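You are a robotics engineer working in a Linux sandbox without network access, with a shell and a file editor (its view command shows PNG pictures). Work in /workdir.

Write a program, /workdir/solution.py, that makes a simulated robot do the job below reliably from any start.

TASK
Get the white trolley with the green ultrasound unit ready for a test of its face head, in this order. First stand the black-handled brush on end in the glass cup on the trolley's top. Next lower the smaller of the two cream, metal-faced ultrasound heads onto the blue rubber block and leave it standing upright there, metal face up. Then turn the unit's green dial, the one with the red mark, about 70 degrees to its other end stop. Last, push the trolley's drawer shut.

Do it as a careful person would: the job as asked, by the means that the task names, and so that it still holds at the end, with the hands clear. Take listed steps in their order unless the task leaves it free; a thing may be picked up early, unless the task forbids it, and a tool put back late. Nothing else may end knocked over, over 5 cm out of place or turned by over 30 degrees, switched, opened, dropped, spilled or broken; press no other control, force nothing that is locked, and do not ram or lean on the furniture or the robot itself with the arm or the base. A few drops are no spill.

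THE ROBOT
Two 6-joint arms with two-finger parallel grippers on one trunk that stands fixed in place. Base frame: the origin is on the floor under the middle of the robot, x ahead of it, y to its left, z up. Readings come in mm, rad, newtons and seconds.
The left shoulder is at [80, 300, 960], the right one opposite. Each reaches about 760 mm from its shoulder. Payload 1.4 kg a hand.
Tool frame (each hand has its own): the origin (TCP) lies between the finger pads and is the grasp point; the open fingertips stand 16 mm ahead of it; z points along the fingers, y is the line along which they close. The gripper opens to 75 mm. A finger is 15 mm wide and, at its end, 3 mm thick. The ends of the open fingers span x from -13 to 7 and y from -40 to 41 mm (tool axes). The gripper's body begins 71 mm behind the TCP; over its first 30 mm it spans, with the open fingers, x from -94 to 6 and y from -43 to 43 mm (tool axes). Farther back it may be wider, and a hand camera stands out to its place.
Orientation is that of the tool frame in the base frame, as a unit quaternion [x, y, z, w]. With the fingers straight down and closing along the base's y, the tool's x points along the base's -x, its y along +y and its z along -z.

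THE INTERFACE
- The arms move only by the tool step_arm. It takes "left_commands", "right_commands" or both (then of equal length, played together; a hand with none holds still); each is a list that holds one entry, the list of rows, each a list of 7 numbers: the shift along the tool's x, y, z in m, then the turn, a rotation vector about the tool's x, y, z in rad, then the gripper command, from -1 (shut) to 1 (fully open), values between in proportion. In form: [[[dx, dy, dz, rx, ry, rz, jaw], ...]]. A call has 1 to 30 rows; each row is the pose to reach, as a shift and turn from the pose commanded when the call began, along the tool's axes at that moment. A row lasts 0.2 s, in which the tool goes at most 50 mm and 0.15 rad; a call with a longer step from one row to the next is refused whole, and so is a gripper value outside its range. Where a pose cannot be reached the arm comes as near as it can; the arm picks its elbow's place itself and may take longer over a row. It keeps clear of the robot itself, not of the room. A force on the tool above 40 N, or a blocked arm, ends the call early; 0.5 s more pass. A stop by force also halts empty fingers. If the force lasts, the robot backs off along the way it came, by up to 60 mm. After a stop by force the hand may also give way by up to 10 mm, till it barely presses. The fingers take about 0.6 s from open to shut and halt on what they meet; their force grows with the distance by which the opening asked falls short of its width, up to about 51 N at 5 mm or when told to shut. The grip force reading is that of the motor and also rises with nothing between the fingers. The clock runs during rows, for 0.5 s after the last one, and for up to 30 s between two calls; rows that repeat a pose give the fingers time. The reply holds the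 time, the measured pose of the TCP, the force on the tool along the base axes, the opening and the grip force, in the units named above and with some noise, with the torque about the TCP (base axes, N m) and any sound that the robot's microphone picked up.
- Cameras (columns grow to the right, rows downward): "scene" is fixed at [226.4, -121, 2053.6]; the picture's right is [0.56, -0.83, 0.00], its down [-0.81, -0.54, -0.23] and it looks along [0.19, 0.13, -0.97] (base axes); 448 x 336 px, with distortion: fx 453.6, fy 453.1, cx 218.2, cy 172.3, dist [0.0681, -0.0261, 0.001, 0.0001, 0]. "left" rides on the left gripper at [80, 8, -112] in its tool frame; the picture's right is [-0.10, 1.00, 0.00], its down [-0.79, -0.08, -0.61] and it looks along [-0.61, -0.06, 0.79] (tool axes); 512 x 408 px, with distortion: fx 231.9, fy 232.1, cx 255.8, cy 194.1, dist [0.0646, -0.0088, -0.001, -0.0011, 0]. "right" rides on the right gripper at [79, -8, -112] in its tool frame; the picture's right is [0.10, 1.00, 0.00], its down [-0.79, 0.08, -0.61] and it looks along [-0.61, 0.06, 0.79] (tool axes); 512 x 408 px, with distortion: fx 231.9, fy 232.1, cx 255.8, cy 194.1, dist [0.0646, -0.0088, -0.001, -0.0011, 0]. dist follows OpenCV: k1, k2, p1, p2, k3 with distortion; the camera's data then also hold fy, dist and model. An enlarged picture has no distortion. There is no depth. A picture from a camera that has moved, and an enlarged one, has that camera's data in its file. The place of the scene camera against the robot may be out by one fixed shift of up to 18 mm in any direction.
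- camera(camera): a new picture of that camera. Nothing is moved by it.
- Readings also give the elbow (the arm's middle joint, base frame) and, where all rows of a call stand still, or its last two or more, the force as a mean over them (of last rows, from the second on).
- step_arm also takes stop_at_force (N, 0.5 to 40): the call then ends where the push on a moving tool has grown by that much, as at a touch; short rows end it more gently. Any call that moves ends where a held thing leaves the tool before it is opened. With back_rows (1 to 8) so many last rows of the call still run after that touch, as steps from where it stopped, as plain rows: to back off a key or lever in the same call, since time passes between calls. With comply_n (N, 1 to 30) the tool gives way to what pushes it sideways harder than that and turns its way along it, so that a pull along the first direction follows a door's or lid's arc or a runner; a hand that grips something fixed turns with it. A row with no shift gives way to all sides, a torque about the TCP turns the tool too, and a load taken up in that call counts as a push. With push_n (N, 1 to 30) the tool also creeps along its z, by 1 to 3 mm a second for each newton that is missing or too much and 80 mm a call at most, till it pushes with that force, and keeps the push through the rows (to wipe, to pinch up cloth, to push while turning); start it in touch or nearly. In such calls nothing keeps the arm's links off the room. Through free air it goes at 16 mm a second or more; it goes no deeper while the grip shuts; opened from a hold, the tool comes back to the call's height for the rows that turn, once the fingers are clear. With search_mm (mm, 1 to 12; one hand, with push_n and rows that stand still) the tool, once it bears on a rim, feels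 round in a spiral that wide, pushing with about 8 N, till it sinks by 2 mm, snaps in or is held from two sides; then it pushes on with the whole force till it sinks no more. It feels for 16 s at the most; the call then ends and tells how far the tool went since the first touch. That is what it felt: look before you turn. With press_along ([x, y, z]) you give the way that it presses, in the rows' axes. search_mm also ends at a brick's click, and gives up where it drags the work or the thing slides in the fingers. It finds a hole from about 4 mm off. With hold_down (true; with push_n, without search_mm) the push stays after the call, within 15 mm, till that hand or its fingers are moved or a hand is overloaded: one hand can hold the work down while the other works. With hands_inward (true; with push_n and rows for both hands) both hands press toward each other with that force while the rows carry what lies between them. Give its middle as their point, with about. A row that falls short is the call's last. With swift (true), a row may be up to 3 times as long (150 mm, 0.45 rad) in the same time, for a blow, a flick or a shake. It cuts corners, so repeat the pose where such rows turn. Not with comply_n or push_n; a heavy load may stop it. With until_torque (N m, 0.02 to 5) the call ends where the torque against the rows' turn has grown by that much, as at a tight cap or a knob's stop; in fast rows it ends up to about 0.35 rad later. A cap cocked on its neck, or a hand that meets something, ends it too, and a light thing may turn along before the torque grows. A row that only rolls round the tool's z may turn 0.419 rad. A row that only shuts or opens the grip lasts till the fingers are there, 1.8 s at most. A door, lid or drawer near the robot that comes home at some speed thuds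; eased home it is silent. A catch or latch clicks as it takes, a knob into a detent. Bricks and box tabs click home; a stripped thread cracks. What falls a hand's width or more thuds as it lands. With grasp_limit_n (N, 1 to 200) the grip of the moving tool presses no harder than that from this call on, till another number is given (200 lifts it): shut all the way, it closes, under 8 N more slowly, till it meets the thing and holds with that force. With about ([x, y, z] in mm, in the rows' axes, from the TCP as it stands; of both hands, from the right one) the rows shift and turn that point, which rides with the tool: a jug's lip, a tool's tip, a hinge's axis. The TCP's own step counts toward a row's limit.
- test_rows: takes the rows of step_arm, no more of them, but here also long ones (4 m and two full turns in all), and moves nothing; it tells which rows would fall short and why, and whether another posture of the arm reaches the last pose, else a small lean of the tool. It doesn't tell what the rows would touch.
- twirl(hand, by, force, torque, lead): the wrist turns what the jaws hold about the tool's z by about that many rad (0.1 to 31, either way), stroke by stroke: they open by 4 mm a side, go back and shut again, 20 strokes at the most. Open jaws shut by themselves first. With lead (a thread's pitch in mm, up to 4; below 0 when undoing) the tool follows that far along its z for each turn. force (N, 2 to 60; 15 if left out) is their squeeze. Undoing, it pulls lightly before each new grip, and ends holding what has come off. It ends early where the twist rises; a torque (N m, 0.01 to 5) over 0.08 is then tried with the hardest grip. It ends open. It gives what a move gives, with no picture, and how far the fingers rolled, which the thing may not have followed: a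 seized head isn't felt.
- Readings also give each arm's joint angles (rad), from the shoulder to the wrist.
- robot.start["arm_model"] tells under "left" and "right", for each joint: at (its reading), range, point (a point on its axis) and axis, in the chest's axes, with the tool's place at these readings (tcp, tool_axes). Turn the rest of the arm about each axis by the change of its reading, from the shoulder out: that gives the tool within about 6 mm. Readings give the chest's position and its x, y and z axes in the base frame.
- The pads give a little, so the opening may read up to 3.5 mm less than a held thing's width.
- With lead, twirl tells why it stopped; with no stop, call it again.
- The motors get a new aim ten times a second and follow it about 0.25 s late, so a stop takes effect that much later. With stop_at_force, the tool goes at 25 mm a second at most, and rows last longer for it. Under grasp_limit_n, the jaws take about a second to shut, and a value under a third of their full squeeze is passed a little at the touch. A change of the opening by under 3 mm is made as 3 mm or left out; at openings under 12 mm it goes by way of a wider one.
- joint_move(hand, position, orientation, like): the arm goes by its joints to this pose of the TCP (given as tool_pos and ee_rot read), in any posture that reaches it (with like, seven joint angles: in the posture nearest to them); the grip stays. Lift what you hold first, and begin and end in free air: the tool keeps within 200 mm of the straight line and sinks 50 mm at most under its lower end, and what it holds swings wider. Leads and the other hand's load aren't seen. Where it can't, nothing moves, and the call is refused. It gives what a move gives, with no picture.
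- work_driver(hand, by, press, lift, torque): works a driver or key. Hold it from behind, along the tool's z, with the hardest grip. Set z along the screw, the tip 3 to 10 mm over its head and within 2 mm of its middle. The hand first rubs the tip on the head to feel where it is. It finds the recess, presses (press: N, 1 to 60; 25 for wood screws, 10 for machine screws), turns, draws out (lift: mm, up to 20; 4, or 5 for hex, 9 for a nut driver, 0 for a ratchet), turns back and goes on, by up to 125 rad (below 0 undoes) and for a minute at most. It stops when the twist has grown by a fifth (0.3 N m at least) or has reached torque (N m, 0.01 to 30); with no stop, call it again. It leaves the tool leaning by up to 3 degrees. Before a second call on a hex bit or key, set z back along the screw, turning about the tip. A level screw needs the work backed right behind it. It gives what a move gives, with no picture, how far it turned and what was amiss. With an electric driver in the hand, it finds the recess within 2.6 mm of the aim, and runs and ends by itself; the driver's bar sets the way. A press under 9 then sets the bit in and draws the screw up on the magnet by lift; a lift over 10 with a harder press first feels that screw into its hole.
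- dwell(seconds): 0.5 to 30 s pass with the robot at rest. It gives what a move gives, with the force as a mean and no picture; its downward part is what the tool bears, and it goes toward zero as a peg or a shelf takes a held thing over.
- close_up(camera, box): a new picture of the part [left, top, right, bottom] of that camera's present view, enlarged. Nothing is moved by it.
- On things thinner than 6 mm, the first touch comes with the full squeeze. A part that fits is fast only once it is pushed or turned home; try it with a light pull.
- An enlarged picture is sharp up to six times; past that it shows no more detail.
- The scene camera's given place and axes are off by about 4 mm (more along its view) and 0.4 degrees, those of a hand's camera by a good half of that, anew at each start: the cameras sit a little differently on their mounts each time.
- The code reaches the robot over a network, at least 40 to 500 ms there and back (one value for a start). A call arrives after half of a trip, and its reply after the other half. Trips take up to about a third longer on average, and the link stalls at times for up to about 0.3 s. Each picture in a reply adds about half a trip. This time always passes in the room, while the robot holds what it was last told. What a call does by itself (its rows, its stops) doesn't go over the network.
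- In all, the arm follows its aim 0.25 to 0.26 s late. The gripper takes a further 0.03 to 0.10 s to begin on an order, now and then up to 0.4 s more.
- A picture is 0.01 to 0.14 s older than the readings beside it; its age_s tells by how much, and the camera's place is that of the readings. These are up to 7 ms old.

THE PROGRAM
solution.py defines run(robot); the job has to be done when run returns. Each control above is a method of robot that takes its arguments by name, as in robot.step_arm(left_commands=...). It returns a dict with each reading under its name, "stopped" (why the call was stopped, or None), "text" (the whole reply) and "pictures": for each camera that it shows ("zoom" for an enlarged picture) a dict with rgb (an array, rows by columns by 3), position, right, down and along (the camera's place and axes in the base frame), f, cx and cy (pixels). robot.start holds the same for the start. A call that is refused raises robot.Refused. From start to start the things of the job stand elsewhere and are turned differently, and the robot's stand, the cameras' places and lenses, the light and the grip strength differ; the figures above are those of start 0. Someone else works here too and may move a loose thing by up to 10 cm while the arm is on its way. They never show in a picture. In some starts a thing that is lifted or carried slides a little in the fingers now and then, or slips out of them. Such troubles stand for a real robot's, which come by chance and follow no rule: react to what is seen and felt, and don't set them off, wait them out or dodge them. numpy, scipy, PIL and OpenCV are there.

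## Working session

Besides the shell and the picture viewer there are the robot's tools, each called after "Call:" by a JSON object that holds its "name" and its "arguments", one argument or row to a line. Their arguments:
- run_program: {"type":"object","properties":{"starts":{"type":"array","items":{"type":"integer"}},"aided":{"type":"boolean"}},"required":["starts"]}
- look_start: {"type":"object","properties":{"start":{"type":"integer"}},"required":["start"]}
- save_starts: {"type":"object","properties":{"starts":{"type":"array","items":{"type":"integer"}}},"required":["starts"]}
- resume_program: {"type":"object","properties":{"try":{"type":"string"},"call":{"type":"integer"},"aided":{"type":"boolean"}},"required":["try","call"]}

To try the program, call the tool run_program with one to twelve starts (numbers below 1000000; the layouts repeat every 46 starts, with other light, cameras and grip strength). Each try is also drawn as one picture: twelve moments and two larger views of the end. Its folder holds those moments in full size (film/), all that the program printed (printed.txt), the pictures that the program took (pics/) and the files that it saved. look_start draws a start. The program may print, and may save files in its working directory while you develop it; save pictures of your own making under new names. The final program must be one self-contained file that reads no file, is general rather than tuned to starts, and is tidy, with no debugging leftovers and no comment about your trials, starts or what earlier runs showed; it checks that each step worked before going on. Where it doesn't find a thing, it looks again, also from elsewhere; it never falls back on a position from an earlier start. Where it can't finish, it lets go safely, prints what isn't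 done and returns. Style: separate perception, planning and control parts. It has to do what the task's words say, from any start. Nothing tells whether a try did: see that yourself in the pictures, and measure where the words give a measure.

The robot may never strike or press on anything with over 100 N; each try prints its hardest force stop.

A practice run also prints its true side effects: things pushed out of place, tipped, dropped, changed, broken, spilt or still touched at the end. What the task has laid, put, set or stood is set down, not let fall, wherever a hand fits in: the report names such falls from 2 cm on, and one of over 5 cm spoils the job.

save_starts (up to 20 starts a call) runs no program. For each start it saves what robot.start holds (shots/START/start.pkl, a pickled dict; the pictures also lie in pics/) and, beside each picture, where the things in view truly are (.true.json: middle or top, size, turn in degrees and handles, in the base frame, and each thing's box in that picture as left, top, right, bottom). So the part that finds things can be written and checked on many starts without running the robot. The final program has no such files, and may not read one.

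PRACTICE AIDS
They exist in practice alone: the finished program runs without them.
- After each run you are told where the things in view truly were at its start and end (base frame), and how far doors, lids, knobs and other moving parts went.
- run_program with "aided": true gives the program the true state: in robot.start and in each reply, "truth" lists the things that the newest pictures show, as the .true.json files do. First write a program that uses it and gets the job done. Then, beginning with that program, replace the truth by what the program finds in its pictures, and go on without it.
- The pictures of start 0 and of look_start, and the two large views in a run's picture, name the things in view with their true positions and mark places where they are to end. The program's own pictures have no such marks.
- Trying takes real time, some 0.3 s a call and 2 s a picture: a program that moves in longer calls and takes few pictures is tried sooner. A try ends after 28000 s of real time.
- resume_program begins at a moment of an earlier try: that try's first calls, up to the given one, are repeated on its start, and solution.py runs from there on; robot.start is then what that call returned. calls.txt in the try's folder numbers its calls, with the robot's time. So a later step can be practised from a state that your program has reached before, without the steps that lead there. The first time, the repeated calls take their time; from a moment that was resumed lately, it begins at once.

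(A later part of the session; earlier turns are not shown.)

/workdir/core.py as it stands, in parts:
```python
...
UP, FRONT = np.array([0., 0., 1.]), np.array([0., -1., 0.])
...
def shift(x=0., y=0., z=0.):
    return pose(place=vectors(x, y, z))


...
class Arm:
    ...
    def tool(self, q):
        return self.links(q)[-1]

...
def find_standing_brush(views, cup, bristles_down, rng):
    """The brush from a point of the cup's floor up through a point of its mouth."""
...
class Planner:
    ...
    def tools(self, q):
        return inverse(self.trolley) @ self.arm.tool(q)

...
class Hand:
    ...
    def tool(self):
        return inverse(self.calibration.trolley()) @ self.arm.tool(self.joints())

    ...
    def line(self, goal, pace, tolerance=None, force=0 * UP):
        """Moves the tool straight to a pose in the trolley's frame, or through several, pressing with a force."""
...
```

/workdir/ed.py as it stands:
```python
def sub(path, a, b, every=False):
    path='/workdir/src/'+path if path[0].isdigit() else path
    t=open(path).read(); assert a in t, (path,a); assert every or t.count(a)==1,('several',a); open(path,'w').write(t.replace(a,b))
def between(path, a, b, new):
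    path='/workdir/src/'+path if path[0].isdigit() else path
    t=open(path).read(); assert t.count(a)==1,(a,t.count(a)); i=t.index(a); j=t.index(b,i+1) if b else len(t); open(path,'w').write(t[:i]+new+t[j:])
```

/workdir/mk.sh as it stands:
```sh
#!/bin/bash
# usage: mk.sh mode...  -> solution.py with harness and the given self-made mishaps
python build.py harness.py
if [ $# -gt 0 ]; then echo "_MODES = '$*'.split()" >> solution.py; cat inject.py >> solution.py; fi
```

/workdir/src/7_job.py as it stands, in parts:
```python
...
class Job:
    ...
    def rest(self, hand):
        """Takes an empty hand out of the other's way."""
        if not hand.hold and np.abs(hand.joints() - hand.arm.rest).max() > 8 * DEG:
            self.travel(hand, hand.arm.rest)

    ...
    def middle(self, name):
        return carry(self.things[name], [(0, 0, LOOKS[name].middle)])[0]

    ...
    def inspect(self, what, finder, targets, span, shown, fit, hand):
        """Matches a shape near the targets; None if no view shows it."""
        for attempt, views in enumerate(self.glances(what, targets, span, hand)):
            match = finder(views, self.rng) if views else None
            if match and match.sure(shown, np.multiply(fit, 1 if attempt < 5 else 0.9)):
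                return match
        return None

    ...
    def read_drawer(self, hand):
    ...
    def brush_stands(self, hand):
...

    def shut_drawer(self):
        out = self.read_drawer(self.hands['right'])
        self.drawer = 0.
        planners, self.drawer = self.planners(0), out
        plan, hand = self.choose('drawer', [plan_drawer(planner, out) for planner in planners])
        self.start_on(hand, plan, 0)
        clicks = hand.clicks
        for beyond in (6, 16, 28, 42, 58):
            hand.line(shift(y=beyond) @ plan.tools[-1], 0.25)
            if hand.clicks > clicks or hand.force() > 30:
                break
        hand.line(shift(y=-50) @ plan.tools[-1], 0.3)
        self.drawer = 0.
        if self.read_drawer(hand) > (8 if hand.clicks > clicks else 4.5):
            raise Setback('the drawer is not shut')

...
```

```bash
cd /workdir && cp -r src src_ctx7 && python - <<'E'
from ed import *
between('7_job.py', "    def brush_stands(self, hand):", "    # ---- the head", '''    def brush_stands(self, hand):
        """Bristles down, the ferrule is inside the amber glass, where its colour doesn't tell."""
        def finder(views, rng):
            match = find_standing_brush(views, self.things['cup'], self.bristles_down, rng)
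            return match if match.score > 900 else None

        gold = 0 if self.bristles_down else .5
        match = self.inspect('cup', finder, [self.middle('cup') + 60 * UP], 150, (.2, gold, 0, .2),
                             (.25 if gold else .4, gold, 0, .58), hand)
        if match:
            self.things['brush'] = match.pose
        return match is not None

''')
E
grep -n "brush_stands" -A14 src/7_job.py | sed -n '/def brush_stands/,+16p'; ./mk.sh; cat inject.py | head -80; cat lg.sh
```

```text
317:    def brush_stands(self, hand):
318-        """Bristles down, the ferrule is inside the amber glass, where its colour doesn't tell."""
319-        def finder(views, rng):
320-            match = find_standing_brush(views, self.things['cup'], self.bristles_down, rng)
321-            return match if match.score > 900 else None
322-
323-        gold = 0 if self.bristles_down else .5
324-        match = self.inspect('cup', finder, [self.middle('cup') + 60 * UP], 150, (.2, gold, 0, .2),
325-                             (.25 if gold else .4, gold, 0, .58), hand)
326-        if match:
327-            self.things['brush'] = match.pose
328-        return match is not None
329-
330-    # ---- the head
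331-
2044 lines; longest 120
# ---------------- dev only: self-made mishaps, to test the recoveries
_done = set()
def _once(k):
    if k in _done or k not in _MODES: return False
    _done.add(k); _log('INJECT', k); return True
def _let_go(job, hand):
    hand.grip(min(hand.width() + 20, 75)); hand.line(hand.tool() @ shift(z=-25), .3); hand.grip(0); job.check_hold(hand)
_pb = Job.pinch_brush
def _pinch(job, hand, pick):
    _pb(job, hand, pick)
    if _once('drawer'):
        b = hand.tool() @ hand.hold.pose @ shift(z=87)
        hand.line(shift(y=-60 - b[Y, 3]) @ hand.tool(), .3); _let_go(job, hand)
    if _once('carry'):
        hand.line(shift(z=40, y=15) @ hand.tool(), .3); _let_go(job, hand)
Job.pinch_brush = _pinch
_tb = Job.take_brush
def _take(job):
    if _once('under'):
        b = job.locate('brush')
        plan, hand = job.choose('brush', [plan_brush_drag(p, b) for p in job.planners(0)])
        job.start_on(hand, plan, 0); hand.line(plan.tools[1], .25, 2)
        dy = 60 - carry(b, [(0, 0, 87)])[0, Y]
        hand.line(shift(y=-25) @ plan.tools[2], .2); hand.line(shift(y=-25, z=-11) @ plan.tools[2], .2)
        hand.line(shift(y=dy - 11, z=-11) @ plan.tools[2], .12); hand.line(plan.tools[0], .3)
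    return _tb(job)
Job.take_brush = _take
_hp = Job.head_path
_cnt = [0]
def _head_path(job, hand):
    _cnt[0] += 1
    if _cnt[0] == 2 and _once('head'): _let_go(job, hand)
    if _cnt[0] == 2 and _once('topple'):
        h = hand.tool() @ hand.hold.pose
        goal = shift(h[0, 3] + 10, 18, 775) @ spin(Y, 24 * DEG) @ pose(h[:3, :3]) @ inverse(hand.hold.pose)
        hand.line(goal, .3); _let_go(job, hand)
    return _hp(job, hand)
Job.head_path = _head_path
#!/bin/bash
# usage: lg.sh run_dir from to
awk -v a=${2:-0} -v b=${3:-9999} '{n=substr($1,2)+0} n>=a && n<=b' runs/$1/log.txt | grep -v "   pic " | sed -e 's/  */ /g' -e 's/\[ /[/g' -e 's/ \]/]/g' | cut -c1-${4:-170}
```

Call:
{"name": "run_program", "arguments": {
  "starts": [100,107,108,113,120,130],
  "aided": true
}}

```text
start 100: the program ran to its end; ended at 281 s after 129 calls; force stops 0; side effects: none; picture: runs/021_start100/film.png
truly, at the start (base frame, mm): mask brush middle [546.0, -157.0, 770.0], turned -45.0 degrees; stick cup middle [495.0, 167.0, 810.0], turned -83.0 degrees; face ultrasound head middle [378.0, 11.0, 834.0], turned -135.0 degrees; test block middle [410.0, 99.0, 783.0], turned -135.0 degrees; ultrasound unit head dial middle [660.0, -217.0, 853.0], turned to 0.0 degrees (shut 0.0, open 70.0); white trolley drawer middle [505.0, -131.0, 671.0], slid to 100.0 (shut 0.0, open 270.0); lip wands box middle [548.0, 244.0, 796.0], turned -45.0 degrees; ultrasound unit start button middle [578.0, -122.0, 857.0], slid to -0.0 (shut 0.0, open 2.0); ultrasound unit power button middle [479.0, -23.0, 857.0], slid to -0.0 (shut 0.0, open 2.0); gel pad sachet middle [556.0, -191.0, 651.0], turned -42.0 degrees; gel pad sachet middle [489.0, -124.0, 651.0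], turned -46.0 degrees; ultrasound unit cord middle [687.0, 255.0, 763.0]; gel pad sachet middle [624.0, -259.0, 651.0], turned -42.0 degrees; eye shield middle [426.0, 32.0, 654.0], turned -49.0 degrees; body ultrasound head middle [598.0, 124.0, 1106.0], turned -135.0 degrees; eye shield middle [379.0, -18.0, 654.0], turned -41.0 degrees
truly, at the end (base frame, mm): mask brush middle [514.0, 172.0, 849.0], turned 14.0 degrees; stick cup middle [496.0, 168.0, 810.0], turned -82.0 degrees; face ultrasound head middle [411.0, 93.0, 870.0], turned -150.0 degrees; test block middle [410.0, 99.0, 783.0], turned -135.0 degrees; ultrasound unit head dial middle [660.0, -217.0, 853.0], turned to 70.0 degrees (shut 0.0, open 70.0); white trolley drawer middle [576.0, -61.0, 671.0], slid to -0.0 (shut 0.0, open 270.0); lip wands box middle [548.0, 244.0, 796.0], turned -45.0 degrees; body ultrasound head middle [598.0, 124.0, 1106.0], turned -135.0 degrees
truly, parts that move: ultrasound unit head dial turns from 0 (shut) to 70 (open) degrees: 0 at the start, 0 to 70 on the way, 70 at the end; white trolley drawer slides from 0 (shut) to 270 (open) mm: 100 at the start, -0 to 100 on the way, -0 at the end; ultrasound unit start button slides from 0 (shut) to 2 (open) mm: -0 at the start, -0 to -0 on the way, -0 at the end; ultrasound unit power button slides from 0 (shut) to 2 (open) mm: -0 at the start, -0 to -0 on the way, -0 at the end
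The job is done.
calls 129 pics 62 467s

start 107: the program ran to its end; ended at 321 s after 144 calls; force stops 0; side effects: none; picture: runs/021_start107/film.png
truly, at the start (base frame, mm): mask brush middle [607.0, 326.0, 770.0], turned -2.0 degrees; stick cup middle [387.0, 527.0, 810.0], turned 88.0 degrees; face ultrasound head middle [384.0, 322.0, 834.0], turned 179.0 degrees; test block middle [370.0, 410.0, 783.0], turned -90.0 degrees; ultrasound unit head dial middle [770.0, 364.0, 853.0], turned to 0.0 degrees (shut 0.0, open 70.0); white trolley drawer middle [600.0, 314.0, 671.0], slid to 100.0 (shut 0.0, open 270.0); ultrasound unit power button middle [505.0, 373.0, 857.0], slid to -0.0 (shut 0.0, open 2.0); eye shield middle [431.0, 306.0, 654.0], turned 4.0 degrees; eye shield middle [429.0, 374.0, 654.0], turned -4.0 degrees; lip wands box middle [365.0, 610.0, 796.0], turned 0.0 degrees; ultrasound unit start button middle [645.0, 373.0, 857.0], slid to -0.0 (shut 0.0, open 2.0); gel pad sachet middle [584.0, 309.0, 651.0], turned -1.0 degrees; gel pad sachet middle [585.0, 444.0, 651.0], turned -1.0 degrees; body ultrasound head middle [485.0, 560.0, 1106.0], turned -90.0 degrees; ultrasound unit middle [645.0, 505.0, 979.0], turned 0.0 degrees; skin prep bottle middle [355.0, 425.0, 481.0], turned -42.0 degrees
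truly, at the end (base frame, mm): mask brush middle [405.0, 525.0, 853.0], turned -179.0 degrees; stick cup middle [387.0, 527.0, 810.0], turned 88.0 degrees; face ultrasound head middle [368.0, 410.0, 870.0], turned 180.0 degrees; test block middle [370.0, 410.0, 783.0], turned -90.0 degrees; ultrasound unit head dial middle [770.0, 364.0, 853.0], turned to 69.8 degrees (shut 0.0, open 70.0); white trolley drawer middle [600.0, 414.0, 671.0], slid to -0.0 (shut 0.0, open 270.0); body ultrasound head middle [485.0, 560.0, 1106.0], turned -90.0 degrees; ultrasound unit power button middle [505.0, 373.0, 857.0], slid to -0.0 (shut 0.0, open 2.0); lip wands box middle [365.0, 610.0, 796.0], turned 0.0 degrees; ultrasound unit middle [645.0, 505.0, 979.0], turned 0.0 degrees; eye shield middle [431.0, 418.0, 654.0], turned 5.0 degrees; ultrasound unit start button middle [645.0, 373.0, 857.0], slid to -0.0 (shut 0.0, open 2.0)
truly, parts that move: ultrasound unit head dial turns from 0 (shut) to 70 (open) degrees: 0 at the start, 0 to 70 on the way, 69.8 at the end; white trolley drawer slides from 0 (shut) to 270 (open) mm: 100 at the start, -0 to 100 on the way, -0 at the end; ultrasound unit power button slides from 0 (shut) to 2 (open) mm: -0 at the start, -0 to -0 on the way, -0 at the end; ultrasound unit start button slides from 0 (shut) to 2 (open) mm: -0 at the start, -0 to -0 on the way, -0 at the end
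The job is done.
calls 144 pics 63 519s

start 108: the program ran to its end; ended at 325 s after 151 calls; force stops 0; side effects: none; picture: runs/021_start108/film.png
truly, at the start (base frame, mm): mask brush middle [647.0, 325.0, 770.0], turned 0.0 degrees; stick cup middle [351.0, 517.0, 810.0], turned 151.0 degrees; face ultrasound head middle [410.0, 325.0, 834.0], turned -90.0 degrees; test block middle [370.0, 410.0, 783.0], turned -90.0 degrees; ultrasound unit head dial middle [770.0, 364.0, 853.0], turned to 0.0 degrees (shut 0.0, open 70.0); white trolley drawer middle [600.0, 314.0, 671.0], slid to 100.0 (shut 0.0, open 270.0); ultrasound unit power button middle [505.0, 373.0, 857.0], slid to -0.0 (shut 0.0, open 2.0); eye shield middle [431.0, 306.0, 654.0], turned 4.0 degrees; eye shield middle [429.0, 374.0, 654.0], turned -4.0 degrees; lip wands box middle [365.0, 610.0, 796.0], turned 0.0 degrees; ultrasound unit start button middle [645.0, 373.0, 857.0], slid to -0.0 (shut 0.0, open 2.0); gel pad sachet middle [584.0, 309.0, 651.0], turned -1.0 degrees; gel pad sachet middle [585.0, 444.0, 651.0], turned -1.0 degrees; body ultrasound head middle [485.0, 560.0, 1106.0], turned -90.0 degrees; ultrasound unit middle [645.0, 505.0, 979.0], turned 0.0 degrees; skin prep bottle middle [355.0, 425.0, 481.0], turned -42.0 degrees
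truly, at the end (base frame, mm): mask brush middle [337.0, 528.0, 847.0], turned -36.0 degrees; stick cup middle [351.0, 517.0, 810.0], turned 151.0 degrees; face ultrasound head middle [369.0, 410.0, 870.0], turned -90.0 degrees; test block middle [370.0, 410.0, 783.0], turned -90.0 degrees; ultrasound unit head dial middle [770.0, 364.0, 853.0], turned to 69.9 degrees (shut 0.0, open 70.0); white trolley drawer middle [600.0, 414.0, 671.0], slid to -0.0 (shut 0.0, open 270.0); body ultrasound head middle [485.0, 560.0, 1106.0], turned -90.0 degrees; ultrasound unit power button middle [505.0, 373.0, 857.0], slid to -0.0 (shut 0.0, open 2.0); lip wands box middle [365.0, 610.0, 796.0], turned 0.0 degrees; ultrasound unit middle [645.0, 505.0, 979.0], turned 0.0 degrees; ultrasound unit start button middle [645.0, 373.0, 857.0], slid to -0.0 (shut 0.0, open 2.0); eye shield middle [431.0, 415.0, 654.0], turned 3.0 degrees
truly, parts that move: ultrasound unit head dial turns from 0 (shut) to 70 (open) degrees: 0 at the start, 0 to 70 on the way, 69.9 at the end; white trolley drawer slides from 0 (shut) to 270 (open) mm: 100 at the start, -0 to 100 on the way, -0 at the end; ultrasound unit power button slides from 0 (shut) to 2 (open) mm: -0 at the start, -0 to -0 on the way, -0 at the end; ultrasound unit start button slides from 0 (shut) to 2 (open) mm: -0 at the start, -0 to -0 on the way, -0 at the end
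Setback: the left arm was stopped: stopped in row 3 (left hand): the held thing left the tool; the commanded pose is now the measured one
The job is done.
calls 151 pics 66 532s

start 113: the program ran to its end; ended at 299 s after 121 calls; force stops 0; side effects: none; picture: runs/021_start113/film.png
truly, at the start (base frame, mm): mask brush middle [599.0, -144.0, 770.0], turned 132.0 degrees; stick cup middle [499.0, 252.0, 810.0], turned -132.0 degrees; face ultrasound head middle [382.0, 69.0, 834.0], turned 134.0 degrees; test block middle [423.0, 180.0, 783.0], turned 42.0 degrees; ultrasound unit head dial middle [660.0, -146.0, 853.0], turned to 0.0 degrees (shut 0.0, open 70.0); white trolley drawer middle [505.0, -61.0, 671.0], slid to 100.0 (shut 0.0, open 270.0); lip wands box middle [548.0, 315.0, 796.0], turned -45.0 degrees; ultrasound unit power button middle [479.0, 48.0, 857.0], slid to -0.0 (shut 0.0, open 2.0); eye shield middle [426.0, 103.0, 654.0], turned -49.0 degrees; ultrasound unit start button middle [578.0, -51.0, 857.0], slid to -0.0 (shut 0.0, open 2.0); ultrasound unit cord middle [687.0, 326.0, 763.0]; body ultrasound head middle [598.0, 194.0, 1106.0], turned -135.0 degrees; gel pad sachet middle [556.0, -120.0, 651.0], turned -42.0 degrees; eye shield middle [379.0, 53.0, 654.0], turned -41.0 degrees; gel pad sachet middle [624.0, -188.0, 651.0], turned -42.0 degrees; gel pad sachet middle [489.0, -53.0, 651.0], turned -46.0 degrees
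truly, at the end (base frame, mm): mask brush middle [505.0, 270.0, 849.0], turned 69.0 degrees; stick cup middle [499.0, 252.0, 810.0], turned -133.0 degrees; face ultrasound head middle [424.0, 178.0, 870.0], turned 134.0 degrees; test block middle [423.0, 180.0, 783.0], turned 42.0 degrees; ultrasound unit head dial middle [660.0, -146.0, 853.0], turned to 70.0 degrees (shut 0.0, open 70.0); white trolley drawer middle [576.0, 10.0, 671.0], slid to -0.0 (shut 0.0, open 270.0); lip wands box middle [548.0, 315.0, 796.0], turned -45.0 degrees; body ultrasound head middle [598.0, 194.0, 1106.0], turned -135.0 degrees
truly, parts that move: ultrasound unit head dial turns from 0 (shut) to 70 (open) degrees: 0 at the start, 0 to 70 on the way, 70 at the end; white trolley drawer slides from 0 (shut) to 270 (open) mm: 100 at the start, -0 to 100 on the way, -0 at the end; ultrasound unit power button slides from 0 (shut) to 2 (open) mm: -0 at the start, -0 to -0 on the way, -0 at the end; ultrasound unit start button slides from 0 (shut) to 2 (open) mm: -0 at the start, -0 to -0 on the way, -0 at the end
The job is done.
calls 121 pics 56 472s

start 120: the program ran to its end; ended at 487 s after 261 calls; force stops 2, the hardest at 40 N; side effects: none; picture: runs/021_start120/film.png
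truly, at the start (base frame, mm): mask brush middle [617.0, -157.0, 770.0], turned -45.0 degrees; stick cup middle [548.0, 180.0, 810.0], turned -135.0 degrees; face ultrasound head middle [517.0, -53.0, 834.0], turned -118.0 degrees; test block middle [481.0, 99.0, 783.0], turned -135.0 degrees; ultrasound unit head dial middle [731.0, -217.0, 853.0], turned to 0.0 degrees (shut 0.0, open 70.0); white trolley drawer middle [576.0, -131.0, 671.0], slid to 100.0 (shut 0.0, open 270.0); lip wands box middle [619.0, 244.0, 796.0], turned -45.0 degrees; ultrasound unit start button middle [649.0, -122.0, 857.0], slid to -0.0 (shut 0.0, open 2.0); ultrasound unit power button middle [550.0, -23.0, 857.0], slid to -0.0 (shut 0.0, open 2.0); gel pad sachet middle [560.0, -124.0, 651.0], turned -46.0 degrees; gel pad sachet middle [627.0, -191.0, 651.0], turned -42.0 degrees; eye shield middle [450.0, -18.0, 654.0], turned -41.0 degrees; eye shield middle [497.0, 32.0, 654.0], turned -49.0 degrees; gel pad sachet middle [695.0, -259.0, 651.0], turned -42.0 degrees; ultrasound unit cord middle [758.0, 255.0, 763.0]; body ultrasound head middle [668.0, 124.0, 1106.0], turned -135.0 degrees
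truly, at the end (base frame, mm): mask brush middle [560.0, 197.0, 850.0], turned 40.0 degrees; stick cup middle [548.0, 181.0, 810.0], turned -135.0 degrees; face ultrasound head middle [472.0, 96.0, 870.0], turned -133.0 degrees; test block middle [481.0, 99.0, 783.0], turned -135.0 degrees; ultrasound unit head dial middle [731.0, -217.0, 853.0], turned to 70.0 degrees (shut 0.0, open 70.0); white trolley drawer middle [646.0, -61.0, 671.0], slid to -0.0 (shut 0.0, open 270.0)
truly, parts that move: ultrasound unit head dial turns from 0 (shut) to 70 (open) degrees: 0 at the start, 0 to 70 on the way, 70 at the end; white trolley drawer slides from 0 (shut) to 270 (open) mm: 100 at the start, -0 to 100 on the way, -0 at the end; ultrasound unit start button slides from 0 (shut) to 2 (open) mm: -0 at the start, -0 to -0 on the way, -0 at the end; ultrasound unit power button slides from 0 (shut) to 2 (open) mm: -0 at the start, -0 to -0 on the way, -0 at the end
Setback: the right arm was stopped: stopped in row 3 (right hand): the held thing left the tool; the commanded pose is now the measured one
Setback: the drawer is not shut
Setback: the drawer is not shut
Setback: the drawer is not shut
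Setback: the drawer is not shut
Setback: the drawer is not shut
Setback: the drawer is not shut
Setback: the drawer is not shut
Setback: the right arm was stopped: stopped in row 10 (right hand): the force on the tool passed its limit at 40 N (the readings are from after the stop); the commanded pose is now the measured one
Setback: the right arm was stopped: stopped in row 10 (right hand): the force on the tool passed its limit at 40 N (the readings are from after the stop); the commanded pose is now the measured one
Setback: the drawer is not shut
Stopped: no attempt worked. Not done: shut the drawer
calls 261 pics 109 796s

start 130: the program ran to its end; ended at 278 s after 117 calls; force stops 0; side effects: none; picture: runs/021_start130/film.png
truly, at the start (base frame, mm): mask brush middle [546.0, -157.0, 770.0], turned -45.0 degrees; stick cup middle [490.0, 152.0, 810.0], turned 137.0 degrees; face ultrasound head middle [437.0, -34.0, 834.0], turned 127.0 degrees; test block middle [410.0, 99.0, 783.0], turned -135.0 degrees; ultrasound unit head dial middle [660.0, -217.0, 853.0], turned to 0.0 degrees (shut 0.0, open 70.0); white trolley drawer middle [505.0, -131.0, 671.0], slid to 100.0 (shut 0.0, open 270.0); lip wands box middle [548.0, 244.0, 796.0], turned -45.0 degrees; ultrasound unit start button middle [578.0, -122.0, 857.0], slid to -0.0 (shut 0.0, open 2.0); ultrasound unit power button middle [479.0, -23.0, 857.0], slid to -0.0 (shut 0.0, open 2.0); gel pad sachet middle [556.0, -191.0, 651.0], turned -42.0 degrees; gel pad sachet middle [489.0, -124.0, 651.0], turned -46.0 degrees; ultrasound unit cord middle [687.0, 255.0, 763.0]; gel pad sachet middle [624.0, -259.0, 651.0], turned -42.0 degrees; eye shield middle [426.0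, 32.0, 654.0], turned -49.0 degrees; body ultrasound head middle [598.0, 124.0, 1106.0], turned -135.0 degrees; eye shield middle [379.0, -18.0, 654.0], turned -41.0 degrees
truly, at the end (base frame, mm): mask brush middle [504.0, 165.0, 849.0], turned 46.0 degrees; stick cup middle [490.0, 152.0, 810.0], turned 137.0 degrees; face ultrasound head middle [417.0, 105.0, 870.0], turned 97.0 degrees; test block middle [410.0, 99.0, 783.0], turned -135.0 degrees; ultrasound unit head dial middle [660.0, -217.0, 853.0], turned to 69.8 degrees (shut 0.0, open 70.0); white trolley drawer middle [576.0, -61.0, 671.0], slid to -0.0 (shut 0.0, open 270.0); lip wands box middle [548.0, 244.0, 796.0], turned -45.0 degrees
truly, parts that move: ultrasound unit head dial turns from 0 (shut) to 70 (open) degrees: 0 at the start, 0 to 70 on the way, 69.8 at the end; white trolley drawer slides from 0 (shut) to 270 (open) mm: 100 at the start, -0 to 100 on the way, -0 at the end; ultrasound unit start button slides from 0 (shut) to 2 (open) mm: -0 at the start, -0 to -0 on the way, -0 at the end; ultrasound unit power button slides from 0 (shut) to 2 (open) mm: -0 at the start, -0 to -0 on the way, -0 at the end
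The job is done.
calls 117 pics 54 443s
```

```bash
cd /workdir && grep -n "find_drawer\|drawer\|REPLY\|PRINT" runs/021_start120/log.txt | cut -c1-220 | head -70; for s in 100 107 108 113 130; do echo $s; grep "find_drawer\|click\|thud" runs/021_start$s/log.txt | cut -c1-170; done
```

```text
6:[0]       TRUE white trolley drawer 100.0
56:[23] find_drawer Match(v[102.38] z708 s[99 99] f[61 98] e98) 
63:[27] find_drawer Match(v[100.14] z708 s[99 99] f[89 99] e897) 
96:[48]    REPLY stopped in row 3 (right hand): the held thing left the tool; the commanded pose is now the measured one None []
99:[48] PRINT Setback: the right arm was stopped: stopped in row 3 (right hand): the held thing left the tool; the commanded pose is now the measured one
181:[95]    REPLY None click []
197:[104] find_drawer Match(v[29.59] z708 s[99 99] f[49 88] e47) 
204:[108] find_drawer Match(v[101.65] z708 s[99 99] f[90 99] e939) 
205:[108] plan_drawer Plan(c2.2 clr20 p[-55.9 -32.3 709.1] z[ 68.3  68.3 -25.9]) 
206:[108] plan_drawer Plan(c0.3 clr24 p[ 45.  -36.9 709.1] z[  0.   96.6 -25.9]) 
209:[111]    REPLY None click []
210:[111]       TRUE white trolley drawer -0.0
217:[115] find_drawer Match(v[13.66] z708 s[99 99] f[92 99] e882) 
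218:[115] PRINT Setback: the drawer is not shut
224:[120] find_drawer Match(v[14.15] z708 s[99 99] f[90 99] e914) 
225:[120] plan_drawer Plan(c1.3 clr30 p[-97.7 -34.8 709.1] z[ 48.3  83.7 -25.9]) 
226:[120] plan_drawer Plan(c0.3 clr24 p[ 45.  -36.9 709.1] z[  0.   96.6 -25.9]) 
238:[130] find_drawer Match(v[7.19] z708 s[99 99] f[91 99] e905) 
239:[130] PRINT Setback: the drawer is not shut
248:[137] find_drawer Match(v[4.85] z708 s[99 99] f[90 99] e111) 
249:[137] plan_drawer Plan(c1.1 clr24 p[-98.  -35.3 705. ] z[50.  86.6  0. ]) 
250:[137] plan_drawer Plan(c0.3 clr24 p[ 45.  -36.9 709.1] z[  0.   96.6 -25.9]) 
262:[147] find_drawer Match(v[7.28] z708 s[99 99] f[92 99] e904) 
263:[147] PRINT Setback: the drawer is not shut
271:[154] find_drawer Match(v[4.19] z708 s[99 99] f[92 99] e109) 
272:[154] plan_drawer Plan(c1.1 clr24 p[-98.  -35.3 705. ] z[50.  86.6  0. ]) 
273:[154] plan_drawer Plan(c0.3 clr24 p[ 45.  -36.9 709.1] z[  0.   96.6 -25.9]) 
285:[164] find_drawer Match(v[6.34] z708 s[99 99] f[93 99] e911) 
286:[164] PRINT Setback: the drawer is not shut
294:[171] find_drawer Match(v[4.47] z708 s[99 99] f[91 99] e100) 
295:[171] plan_drawer Plan(c1.1 clr24 p[-98.  -35.3 705. ] z[50.  86.6  0. ]) 
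296:[171] plan_drawer Plan(c0.3 clr24 p[ 45.  -36.9 709.1] z[  0.   96.6 -25.9]) 
308:[181] find_drawer Match(v[6.21] z708 s[99 99] f[92 99] e916) 
309:[181] PRINT Setback: the drawer is not shut
317:[188] find_drawer Match(v[3.56] z708 s[99 99] f[94 99] e110) 
318:[188] plan_drawer Plan(c1.1 clr24 p[-98.  -35.3 705. ] z[50.  86.6  0. ]) 
319:[188] plan_drawer Plan(c0.3 clr24 p[ 45.  -36.9 709.1] z[  0.   96.6 -25.9]) 
331:[198] find_drawer Match(v[11.04] z708 s[99 99] f[93 99] e916) 
332:[198] PRINT Setback: the drawer is not shut
340:[205] find_drawer Match(v[3.31] z708 s[99 99] f[94 99] e100) 
341:[205] plan_drawer Plan(c1.1 clr24 p[-98.  -35.3 705. ] z[50.  86.6  0. ]) 
342:[205] plan_drawer Plan(c0.3 clr24 p[ 45.  -36.9 709.1] z[  0.   96.6 -25.9]) 
354:[215] find_drawer Match(v[10.54] z708 s[99 99] f[93 99] e909) 
355:[215] PRINT Setback: the drawer is not shut
363:[222] find_drawer Match(v[3.58] z708 s[99 99] f[94 99] e105) 
364:[222] plan_drawer Plan(c1.1 clr24 p[-98.  -35.3 705. ] z[50.  86.6  0. ]) 
365:[222] plan_drawer Plan(c0.3 clr24 p[ 45.  -36.9 709.1] z[  0.   96.6 -25.9]) 
371:[228]    REPLY stopped in row 10 (right hand): the force on the tool passed its limit at 40 N (the readings are from after the stop); the commanded pose is now the measured one None []
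372:[228] PRINT Setback: the right arm was stopped: stopped in row 10 (right hand): the force on the tool passed its limit at 40 N (the readings are from after the stop); the commanded pose is now the measured one
378:[233] find_drawer Match(v[3.35] z708 s[99 99] f[93 99] e936) 
379:[233] plan_drawer Plan(c1.1 clr24 p[-98.  -35.3 705. ] z[50.  86.6  0. ]) 
380:[233] plan_drawer Plan(c0.3 clr24 p[ 45.  -36.9 709.1] z[  0.   96.6 -25.9]) 
386:[240]    REPLY stopped in row 10 (right hand): the force on the tool passed its limit at 40 N (the readings are from after the stop); the commanded pose is now the measured one None []
387:[240] PRINT Setback: the right arm was stopped: stopped in row 10 (right hand): the force on the tool passed its limit at 40 N (the readings are from after the stop); the commanded pose is now the measured one
396:[248] find_drawer Match(v[3.32] z708 s[99 99] f[94 99] e86) 
397:[248] plan_drawer Plan(c1.1 clr24 p[-98.  -35.3 705. ] z[50.  86.6  0. ]) 
398:[248] plan_drawer Plan(c0.3 clr24 p[ 45.  -36.9 709.1] z[  0.   96.6 -25.9]) 
410:[258] find_drawer Match(v[5.69] z708 s[99 99] f[93 99] e914) 
411:[258] PRINT Setback: the drawer is not shut
412:[258] PRINT Stopped: no attempt worked. Not done: shut the drawer
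415:[261] PRINT calls 261 pics 109 796s
100
[23] find_drawer Match(v[102.39] z708 s[99 99] f[40 99] e61) 
[27] find_drawer Match(v[101.76] z708 s[99 99] f[91 99] e741) 
[105]    REPLY None click []
[114] find_drawer Match(v[102.22] z708 s[99 99] f[44 99] e73) 
[118] find_drawer Match(v[102.65] z708 s[99 99] f[95 99] e1076) 
[121]    REPLY None click []
[126] find_drawer Match(v[1.95] z708 s[99 99] f[96 99] e1011) 
107
[25] find_drawer Match(v[101.48] z708 s[99 99] f[73 99] e405) 
[125]    REPLY None click []
[133] find_drawer Match(v[102.16] z708 s[99 99] f[96 99] e132) 
[136]    REPLY None click []
[141] find_drawer Match(v[3.63] z708 s[99 98] f[99 99] e852) 
108
[23] find_drawer Match(v[102.66] z708 s[99 99] f[72 98] e197) 
[132]    REPLY None click []
[140] find_drawer Match(v[102.17] z708 s[99 99] f[97 99] e151) 
[144]    REPLY None click []
[148] find_drawer Match(v[3.08] z708 s[99 99] f[93 92] e175) 
113
[23] find_drawer Match(v[101.62] z708 s[99 99] f[53 91] e81) 
[27] find_drawer Match(v[100.73] z708 s[99 99] f[85 99] e852) 
[96]    REPLY None click []
[105] find_drawer Match(v[100.8] z708 s[99 99] f[62 97] e118) 
[110] find_drawer Match(v[103.04] z708 s[99 99] f[92 99] e808) 
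[113]    REPLY None click []
[118] find_drawer Match(v[-0.96] z708 s[99 93] f[96 99] e1053) 
130
[24] find_drawer Match(v[101.2] z708 s[99 99] f[51 99] e103) 
[28] find_drawer Match(v[101.31] z708 s[99 99] f[89 99] e718) 
[92]    REPLY None click []
[101] find_drawer Match(v[102.01] z708 s[99 99] f[51 99] e102) 
[106] find_drawer Match(v[99.7] z708 s[99 99] f[78 99] e658) 
[110]    REPLY None click []
[114] find_drawer Match(v[5.42] z708 s[99 99] f[88 98] e910) 
```

```bash
cd /workdir && sed -n '183,240p' runs/021_start120/log.txt | sed -e 's/  */ /g' | cut -c1-190; cat replay.py show.py
```

```text
[95] line right at [171.4 33.6 855.7] miss [ 1.3 -1.8 1. ] [ 0.1 -1. 0.4] w23.5 F[-5.9 0.2 0.8] 10.0s
[96] grip (36.0,) right at [170.9 33.6 855.7] w35.6 F[-8.2 0.6 2.2] 2.5s
[97] line right at [169.9 -11.6 852.9] miss [-0.8 -2.7 -9.7] [-0.6 0.9 0.1] w35.6 F[ 3.7 0.5 -2.5] 2.8s
[98] pic 42 left [0, 0, 512, 408]
[98] align n7 f0.69 [-0. 0. 0.] [-0. -0. 0.]
[98] align n9 f0.87 [-0.1 -0. -0.1] [-0.4 -0.4 0.4]
[99] pic 43 left [91, 298, 176, 366]
[100] pic 44 right [0, 0, 512, 408]
[100] align n103 f0.64 [0.1 0. 0.1] [-1.1 0.5 1. ]
[101] pic 45 right [191, 100, 321, 204]
[102] pic 46 scene [290, 222, 364, 278]
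[102] find_mark 0.61 
[103] pic 47 left [2, 193, 165, 322]
[104] pic 48 scene [157, 221, 310, 336]
[104] find_drawer Match(v[29.59] z708 s[99 99] f[49 88] e47) 
[104] plan_view Plan(c4.8 clr89 p[ 48.5 -223.3 779.6] z[-38.8 76.7 -51.1]) 
[105] travel right at [ 44.9 -223.3 777.7] miss [-3.6 0. -2. ] [-0.3 0.7 -0.1] w35.6 F[ 1.4 -0.1 1.5] dq [-0.2 0. 0.7 -0.4 -0. 0.5] 6.6s
[106] pic 49 left [2, 193, 165, 322]
[107] pic 50 right [0, 0, 512, 408]
[107] align n138 f0.76 [0.2 0.2 0.3] [-1.8 -0.1 1. ]
[108] pic 51 scene [157, 221, 310, 336]
[108] find_drawer Match(v[101.65] z708 s[99 99] f[90 99] e939) 
[108] plan_drawer Plan(c2.2 clr20 p[-55.9 -32.3 709.1] z[ 68.3 68.3 -25.9]) 
[108] plan_drawer Plan(c0.3 clr24 p[ 45. -36.9 709.1] z[ 0. 96.6 -25.9]) 
[109] grip (0,) right at [ 43. -223.8 777.6] w0.9 F[0.4 0.5 1.6] 3.3s
[110] travel right at [ 43.2 -178.2 709.3] miss [-1.8 0.3 0.2] [-0.2 0.4 0.2] w0.9 F[ 0.3 -2.2 1.7] dq [ 0.1 -0.2 0.2 -0.6 0.1 -0.2] 4.8s
[111] REPLY None click []
[111] TRUE white trolley drawer -0.0
[111] line right at [ 44.3 -37.5 710.4] miss [-0.7 -6.6 1.2] [0.6 0.7 0.8] w0.9 F[-9.1 -3.2 7. ] 7.3s
[112] line right at [ 43.1 -87.5 704.7] miss [-1.9 -0.7 -4.5] [-0.4 0.3 -0.1] w0.9 F[ 2.7 1.1 -3.1] 3.2s
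[113] pic 52 left [65, 218, 164, 297]
[114] pic 53 right [0, 0, 512, 408]
[114] align n140 f0.95 [ 0.2 -0. 0.2] [-1. -0.4 0.7]
[115] pic 54 scene [199, 229, 298, 302]
[115] find_drawer Match(v[13.66] z708 s[99 99] f[92 99] e882) 
[115] PRINT Setback: the drawer is not shut
[116] grip (28.9,) right at [ 42.6 -87.3 705.1] w28.8 F[ 2.3 0.1 -3.5] 
[118] pic 55 left [57, 215, 164, 301]
[119] pic 56 right [0, 0, 512, 408]
[119] align n130 f0.91 [0.1 0.1 0.2] [-0.9 -0.5 0.6]
[120] pic 57 scene [194, 229, 299, 308]
[120] find_drawer Match(v[14.15] z708 s[99 99] f[90 99] e914) 
[120] plan_drawer Plan(c1.3 clr30 p[-97.7 -34.8 709.1] z[ 48.3 83.7 -25.9]) 
[120] plan_drawer Plan(c0.3 clr24 p[ 45. -36.9 709.1] z[ 0. 96.6 -25.9]) 
[121] grip (0,) right at [ 40. -137.3 714.1] w0.0 F[ 1. -0.8 -4.1] 2.7s
[122] travel right at [ 46.6 -90.8 710.4] miss [1.6 0.2 1.3] [ 0.3 -0.1 -0. ] w0.0 F[-2.6 -1.1 2.6] dq [-0.1 0. 0.2 0.2 -0.2 0.2] 
[123] line right at [ 46. -37.1 710.4] miss [ 1. -6.2 1.2] [0.3 0.6 0.3] w0.0 F[-9.4 -3.5 7. ] 3.4s
[124] line right at [ 46.2 -36.2 710.2] miss [ 1.2 -15.3 1. ] [0.6 1.7 1.1] w0.0 F[-14.8 -8.2 7.2] 3.9s
[125] line right at [ 46.2 -35.5 710. ] miss [ 1.2 -26.6 0.8] [1.4 3.2 2.8] w0.0 F[-18. -11.5 8.2] 4.5s
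[126] line right at [ 46.2 -34.8 709.7] miss [ 1.2 -39.9 0.5] [1.7 4.3 4.7] w0.0 F[-25.1 -16.1 12.4] 6.1s
[127] line right at [ 42.5 -89.9 704.7] miss [-2.5 -3.1 -4.4] [-0.5 0.4 -0.2] w0.0 F[ 2.1 0.6 -3.3] 5.6s
[128] pic 58 left [65, 218, 164, 297]
[129] pic 59 right [0, 0, 512, 408]
[129] align n137 f0.92 [0.1 0. 0.2] [-1. -0.2 0.1]
[130] pic 60 scene [199, 229, 298, 302]
[130] find_drawer Match(v[7.19] z708 s[99 99] f[91 99] e905) 
[130] PRINT Setback: the drawer is not shut
[131] grip (28.0,) right at [ 42.6 -89.7 706.3] w27.9 F[ 2.9 0. -2.7] 
"""Replays a recorded run through core.py's perception: yields (call index, camera name, Picture, camera pose)."""
import pickle, sys
from core import *
from tools import montage
class Fake:
    def __init__(s,start): s.start=start
def replay(path, upto=10**9):
    rec=pickle.load(open(path+'/rec.pkl','rb')); readings=dict(rec[0][2]); robot=Fake(rec[0][2])
    hands={s:Hand(robot,s,readings) for s in('left','right')}; S={}
    def screens():
        b=[post(*p[:2],p[2]-h/2,p[2]+h/2,0,r)[:6] for p,r,h in S.get('t',{}).values()]
        return np.reshape(b,(-1,6))
    def note(rep):
        for t in rep.get('truth') or []:
            if t['name']=='white trolley drawer' and 'F' not in S:
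                v=-unit(t['axis']); S['F']=pose(np.stack([[v[1],-v[0],0],v,UP],1),np.r_[np.array(t['centre'][:2])+v[:2]*(t['now']-100),0])
        for t in rep.get('truth') or []:
            z={'face ultrasound head':(20,138),'test block':(42,36),'stick cup':(26,90)}.get(t['name'])
            if z and 'F' in S: S.setdefault('t',{})[t['name']]=(carry(inverse(S['F']),[t['centre']])[0],*z)
    note(rec[0][2]); eyes=Eyes(robot,hands,screens,np.random.default_rng(0)); eyes.hands=hands
    last={}; 
    for k,(n,kw,rep) in enumerate(rec[1:upto+1],1):
        note(rep)
        if n!='close_up':
            before={s:h.read() for s,h in hands.items()}; readings.update(rep)
            for s,h in hands.items():
                if s+'_commands' in kw or kw.get('hand')==s: h.way=np.clip(h.way+(h.read()-before[s])/(0.1*DEG),-1,1); h.moves+=1
            continue
        name=kw['camera']; p=Picture(rep['pictures']['zoom']); p.rgb=rep['pictures']['zoom']['rgb']
        if eyes.calibration is None:
            f=[]
            for t in guess_trolley(p):
                eyes.use(t); p.cover[:]=1e4; f.append((eyes.fit('scene',p)[1],eyes.calibration.trolley()))
            eyes.use(max(f,key=lambda e:e[0])[1]); continue
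        mv=0 if name=='scene' else hands[name].moves
        if last.get(name,[None])[0]!=mv: cam=eyes.fit(name,p)[0]; last[name]=(mv,cam); v=View(p,cam,eyes.white.get(name)); eyes.white[name]=v.white
        else: cam=last[name][1]; eyes.mask(name,p,cam); v=View(p,cam,eyes.white[name])
        yield k,name,v,eyes
def edges_on(v):
    p=v.picture; im=p.rgb.copy(); e=Edges(p,p.pose); off,clear,shown=e.offsets(3)
    for px,o,c,s in zip(e.pixels,off,clear,shown):
        if s: cv2.circle(im,px.round().astype(int).tolist(),1,(0,255,0) if c>.1 and abs(o)<1.2 else (255,0,0),-1)
    return im
def shape_on(im,v,shape,T,col=(255,0,255)):
    for name,pts,nor,a in shape:
        px,d=v.picture.project(carry(T,pts[::3]))
        for q in px[(d>20)&(np.abs(px).max(1)<3000)].round().astype(int):
            if 0<=q[0]<im.shape[1] and 0<=q[1]<im.shape[0]: im[q[1],q[0]]=col
    return im
if __name__=='__main__':
    want=list(map(int,sys.argv[2:])); ims=[]
    for k,name,v,eyes in replay(sys.argv[1],max(want)):
        if k in want: ims.append(edges_on(v))
    montage(ims,min(len(ims),3),'/workdir/view.png')
import pickle,sys
from tools import *
rec=pickle.load(open(sys.argv[1]+'/rec.pkl','rb')); ims=[]
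for k in map(int,sys.argv[2:]):
    im=rec[k][2]['pictures']['zoom']['rgb'].copy(); cv2.putText(im,'%d %s'%(k,rec[k][1]['camera']),(5,20),0,.6,(255,255,0),2); ims.append(im)
montage(ims,min(len(ims),3),'/workdir/view.png')
```

```bash
cd /workdir && python show.py runs/021_start120 113 114 115 129 136 137
```

```text
(no output)
```

View /workdir/view.png

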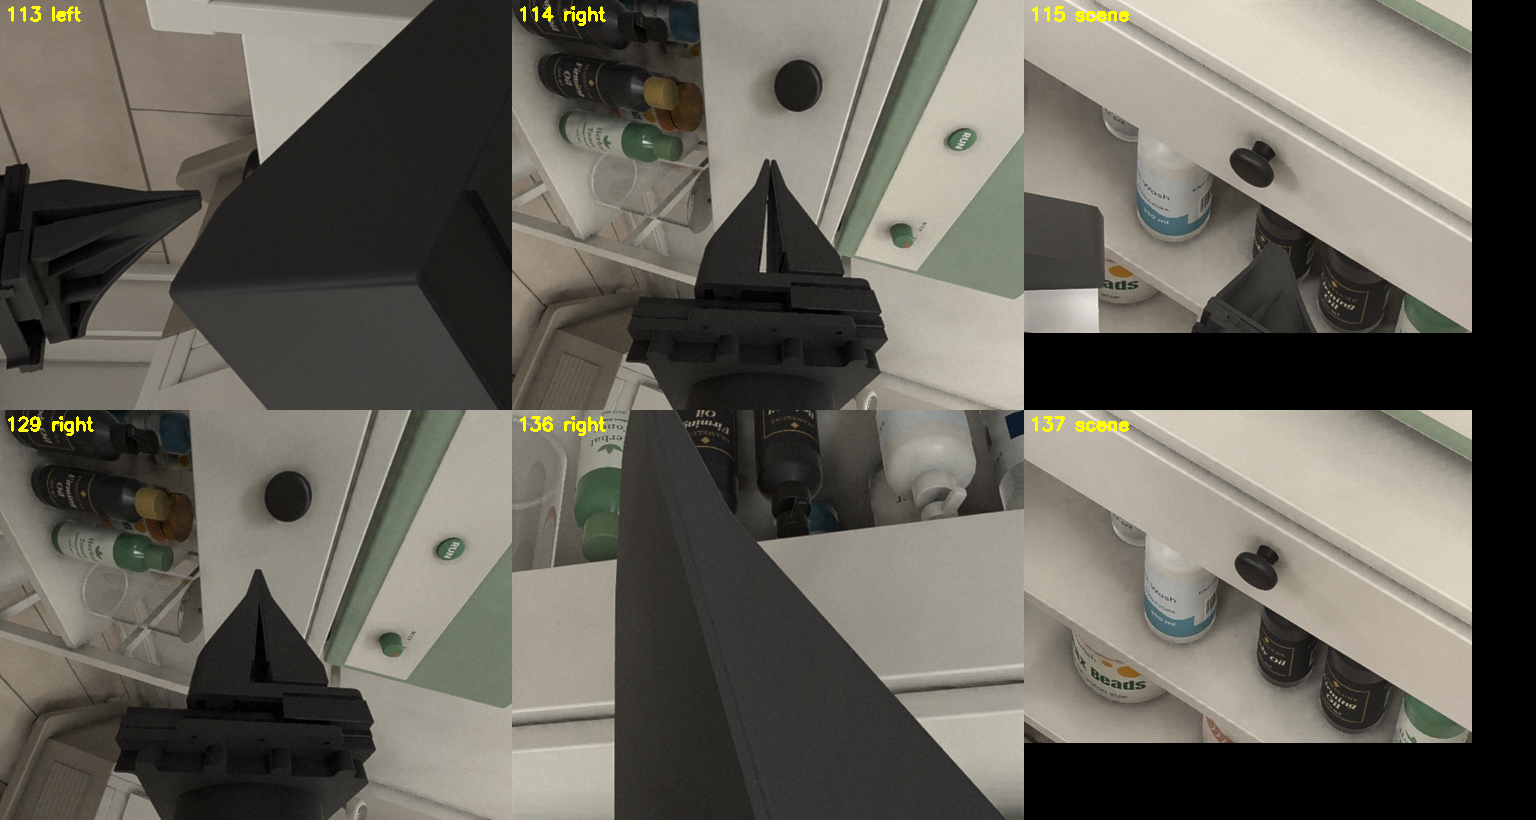

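```bash
cd /workdir && python - <<'E'
from ed import *
sub('7_job.py', '''        hand.line(shift(y=-50) @ plan.tools[-1], 0.3)
        self.drawer = 0.
        if self.read_drawer(hand) > (8 if hand.clicks > clicks else 4.5):
''', '''        self.drawer = max(plan.tools[-1][Y, 3] - hand.tool()[Y, 3], 0)
        felt_home = hand.clicks > clicks or self.drawer < 3
        hand.line(shift(y=-50 - self.drawer) @ plan.tools[-1], 0.3)
        self.rest(hand)
        if self.read_drawer(hand) > (15 if felt_home else 6):
''')
sub('7_job.py', '''    def shut_drawer(self):
''', '''    def shut_drawer(self):
        """Pushes ever harder until the catch clicks, and then looks from afar."""
''')
E
./mk.sh; ./lg.sh 021_start120 60 100 | grep -v "align\|plan_view\|settle" | head -60
```

```text
2047 lines; longest 120
[60] line right at [-105.7 -22.2 901.4] miss [-0.1 -1.5 -0.8] [-0.3 0.2 -0.3] w70.2 F[-3.6 -2.4 1.] 2.8s
[61] find_head Match(v[-97.12, 12.36] z765 s[89 99 103] f[99 90 64] e3440) 
[63] line right at [-97.1 12.2 877.8] miss [0.3 1.1 -0.3] [0.4 -0.1 -0.1] w70.2 F[-3.7 -2.1 1.] 4.3s
[64] grip (0, 35) right at [-97.2 12.3 878.] w48.6 F[-4.2 -2.3 1.1] 2.9s
[65] TRUE face ultrasound head ((-100, 9, 881), -73, 2)
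[65] line right at [-98.2 9.7 925.4] miss [-1.4 -3.3 -15.8] [-1.7 0.4 -0.] w48.6 F[3.4 1.6 -4.6] 4.7s
[66] find_held Match(v[-2.36, 1.92, 2.81, -0.02] z812 s[86 76 71] f[99 98 58] e2244) 
[67] TRUE face ultrasound head ((-101, 5, 883), -73, 4)
[68] TRUE face ultrasound head ((-100, 6, 894), -73, 2)
[68] line right at [-99. 5.8 937.9] miss [-0.4 -2.3 -3.2] [-0.7 0.1 -0.1] w48.6 F[6.8 2.8 -1.9] 7.3s
[69] TRUE face ultrasound head ((-230, 87, 898), -88, 2)
[70] TRUE face ultrasound head ((-231, 88, 897), -88, 2)
[70] line right at [-230.9 87.8 941.9] miss [-0.3 -1.2 0.9] [-0.1 0.2 -0.3] w48.6 F[-4. -5.1 -2.4] 11.1s
[71] travel left at [-430.1 131.5 1003.9] miss [-0.3 1.9 -1.3] [0.3 0.4 -0.] w75.0 F[2.4 0.9 0.8] dq [-0.1 -0.4 -0.2 -0.1 -0.4 0.4] 5.3s
[74] find_held Match(v[3.23, -5.17, 1.63, 0.03] z826 s[90 35 83] f[98 42 60] e1490) 
[74] find_block Match(v[-230.44, 97.76, 0.0] z765 s[49] f[89] e666) 
[74] review_head off 7.3 lean 1.7 4.5s
[75] TRUE face ultrasound head ((-233, 88, 870), -89, 2)
[75] line right at [-232.8 88.4 914.6] miss [-1.7 0.7 3.1] [0.2 0.1 -0.3] w48.6 F[1.5 -0.3 2.4] 7.2s
[77] find_held Match(v[0.07, 0.17, -0.67, -0.01] z798 s[89 36 81] f[94 39 60] e1325) 
[77] find_held Match(v[-1.62, 4.66, -2.99, -0.0] z801 s[96 76 95] f[94 75 66] e4402) 
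[77] find_block Match(v[-230.82, 97.5, -0.02] z765 s[27] f[83] e401) 
[77] review_head off 6.6 lean 1.5 5.2s
[78] TRUE face ultrasound head ((-235, 88, 870), -89, 1)
[78] grip (70.0,) right at [-233. 91.2 916.3] w69.7 F[3.1 1.2 1.6] 7.7s
[79] TRUE face ultrasound head ((-234, 87, 870), -88, 0)
[82] find_head Match(v[-233.72, 88.97] z801 s[99 99 125] f[97 87 66] e5245) 
[85] find_mark -0.56 
[85] plan_dial None 
[85] plan_dial Plan(c0.3 clr7 p[170.7 -8.9 862.6] z[-1.2 98.5 -17.3]) 
[86] travel left at [-612.9 169.7 1037.8] miss [0.3 0.6 -1.6] [0. 0.6 0.] w75.0 F[-4.3 -3.1 -3.4] dq [-0.4 0.2 -0.2 -0.3 0.6 0.3] 4.0s
[87] grip (36.0,) right at [-264. 39.6 961.6] w35.6 F[1.9 2.8 0.1] 2.0s
[89] travel right at [158.7 -24.9 855.2] miss [0.7 -1.2 0.] [-0. 0.2 -0.1] w35.6 F[-4.3 1.7 2.6] dq [0.1 -0.1 -0.2 -0.1 -0. -0.1] 11.3s
[91] line right at [164.5 12.9 854.2] miss [0.1 -0.8 0.2] [-0.2 0.2 -0.1] w35.6 F[0.5 1. 1.1] 4.0s
[93] line right at [168. 34.3 853.9] miss [-0.2 -1. 0.6] [0.1 -0.1 0.1] w35.6 F[-4.3 -0.3 2.7] 3.4s
[94] grip (0, 25) right at [167.5 35. 852.1] w23.8 F[-3. -0.7 2.] 3.0s
[95] REPLY None click []
[95] TRUE ultrasound unit head dial 70.0
[95] line right at [171.4 33.6 855.7] miss [1.3 -1.8 1.] [0.1 -1. 0.4] w23.5 F[-5.9 0.2 0.8] 10.0s
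[96] grip (36.0,) right at [170.9 33.6 855.7] w35.6 F[-8.2 0.6 2.2] 2.5s
[97] line right at [169.9 -11.6 852.9] miss [-0.8 -2.7 -9.7] [-0.6 0.9 0.1] w35.6 F[3.7 0.5 -2.5] 2.8s
```

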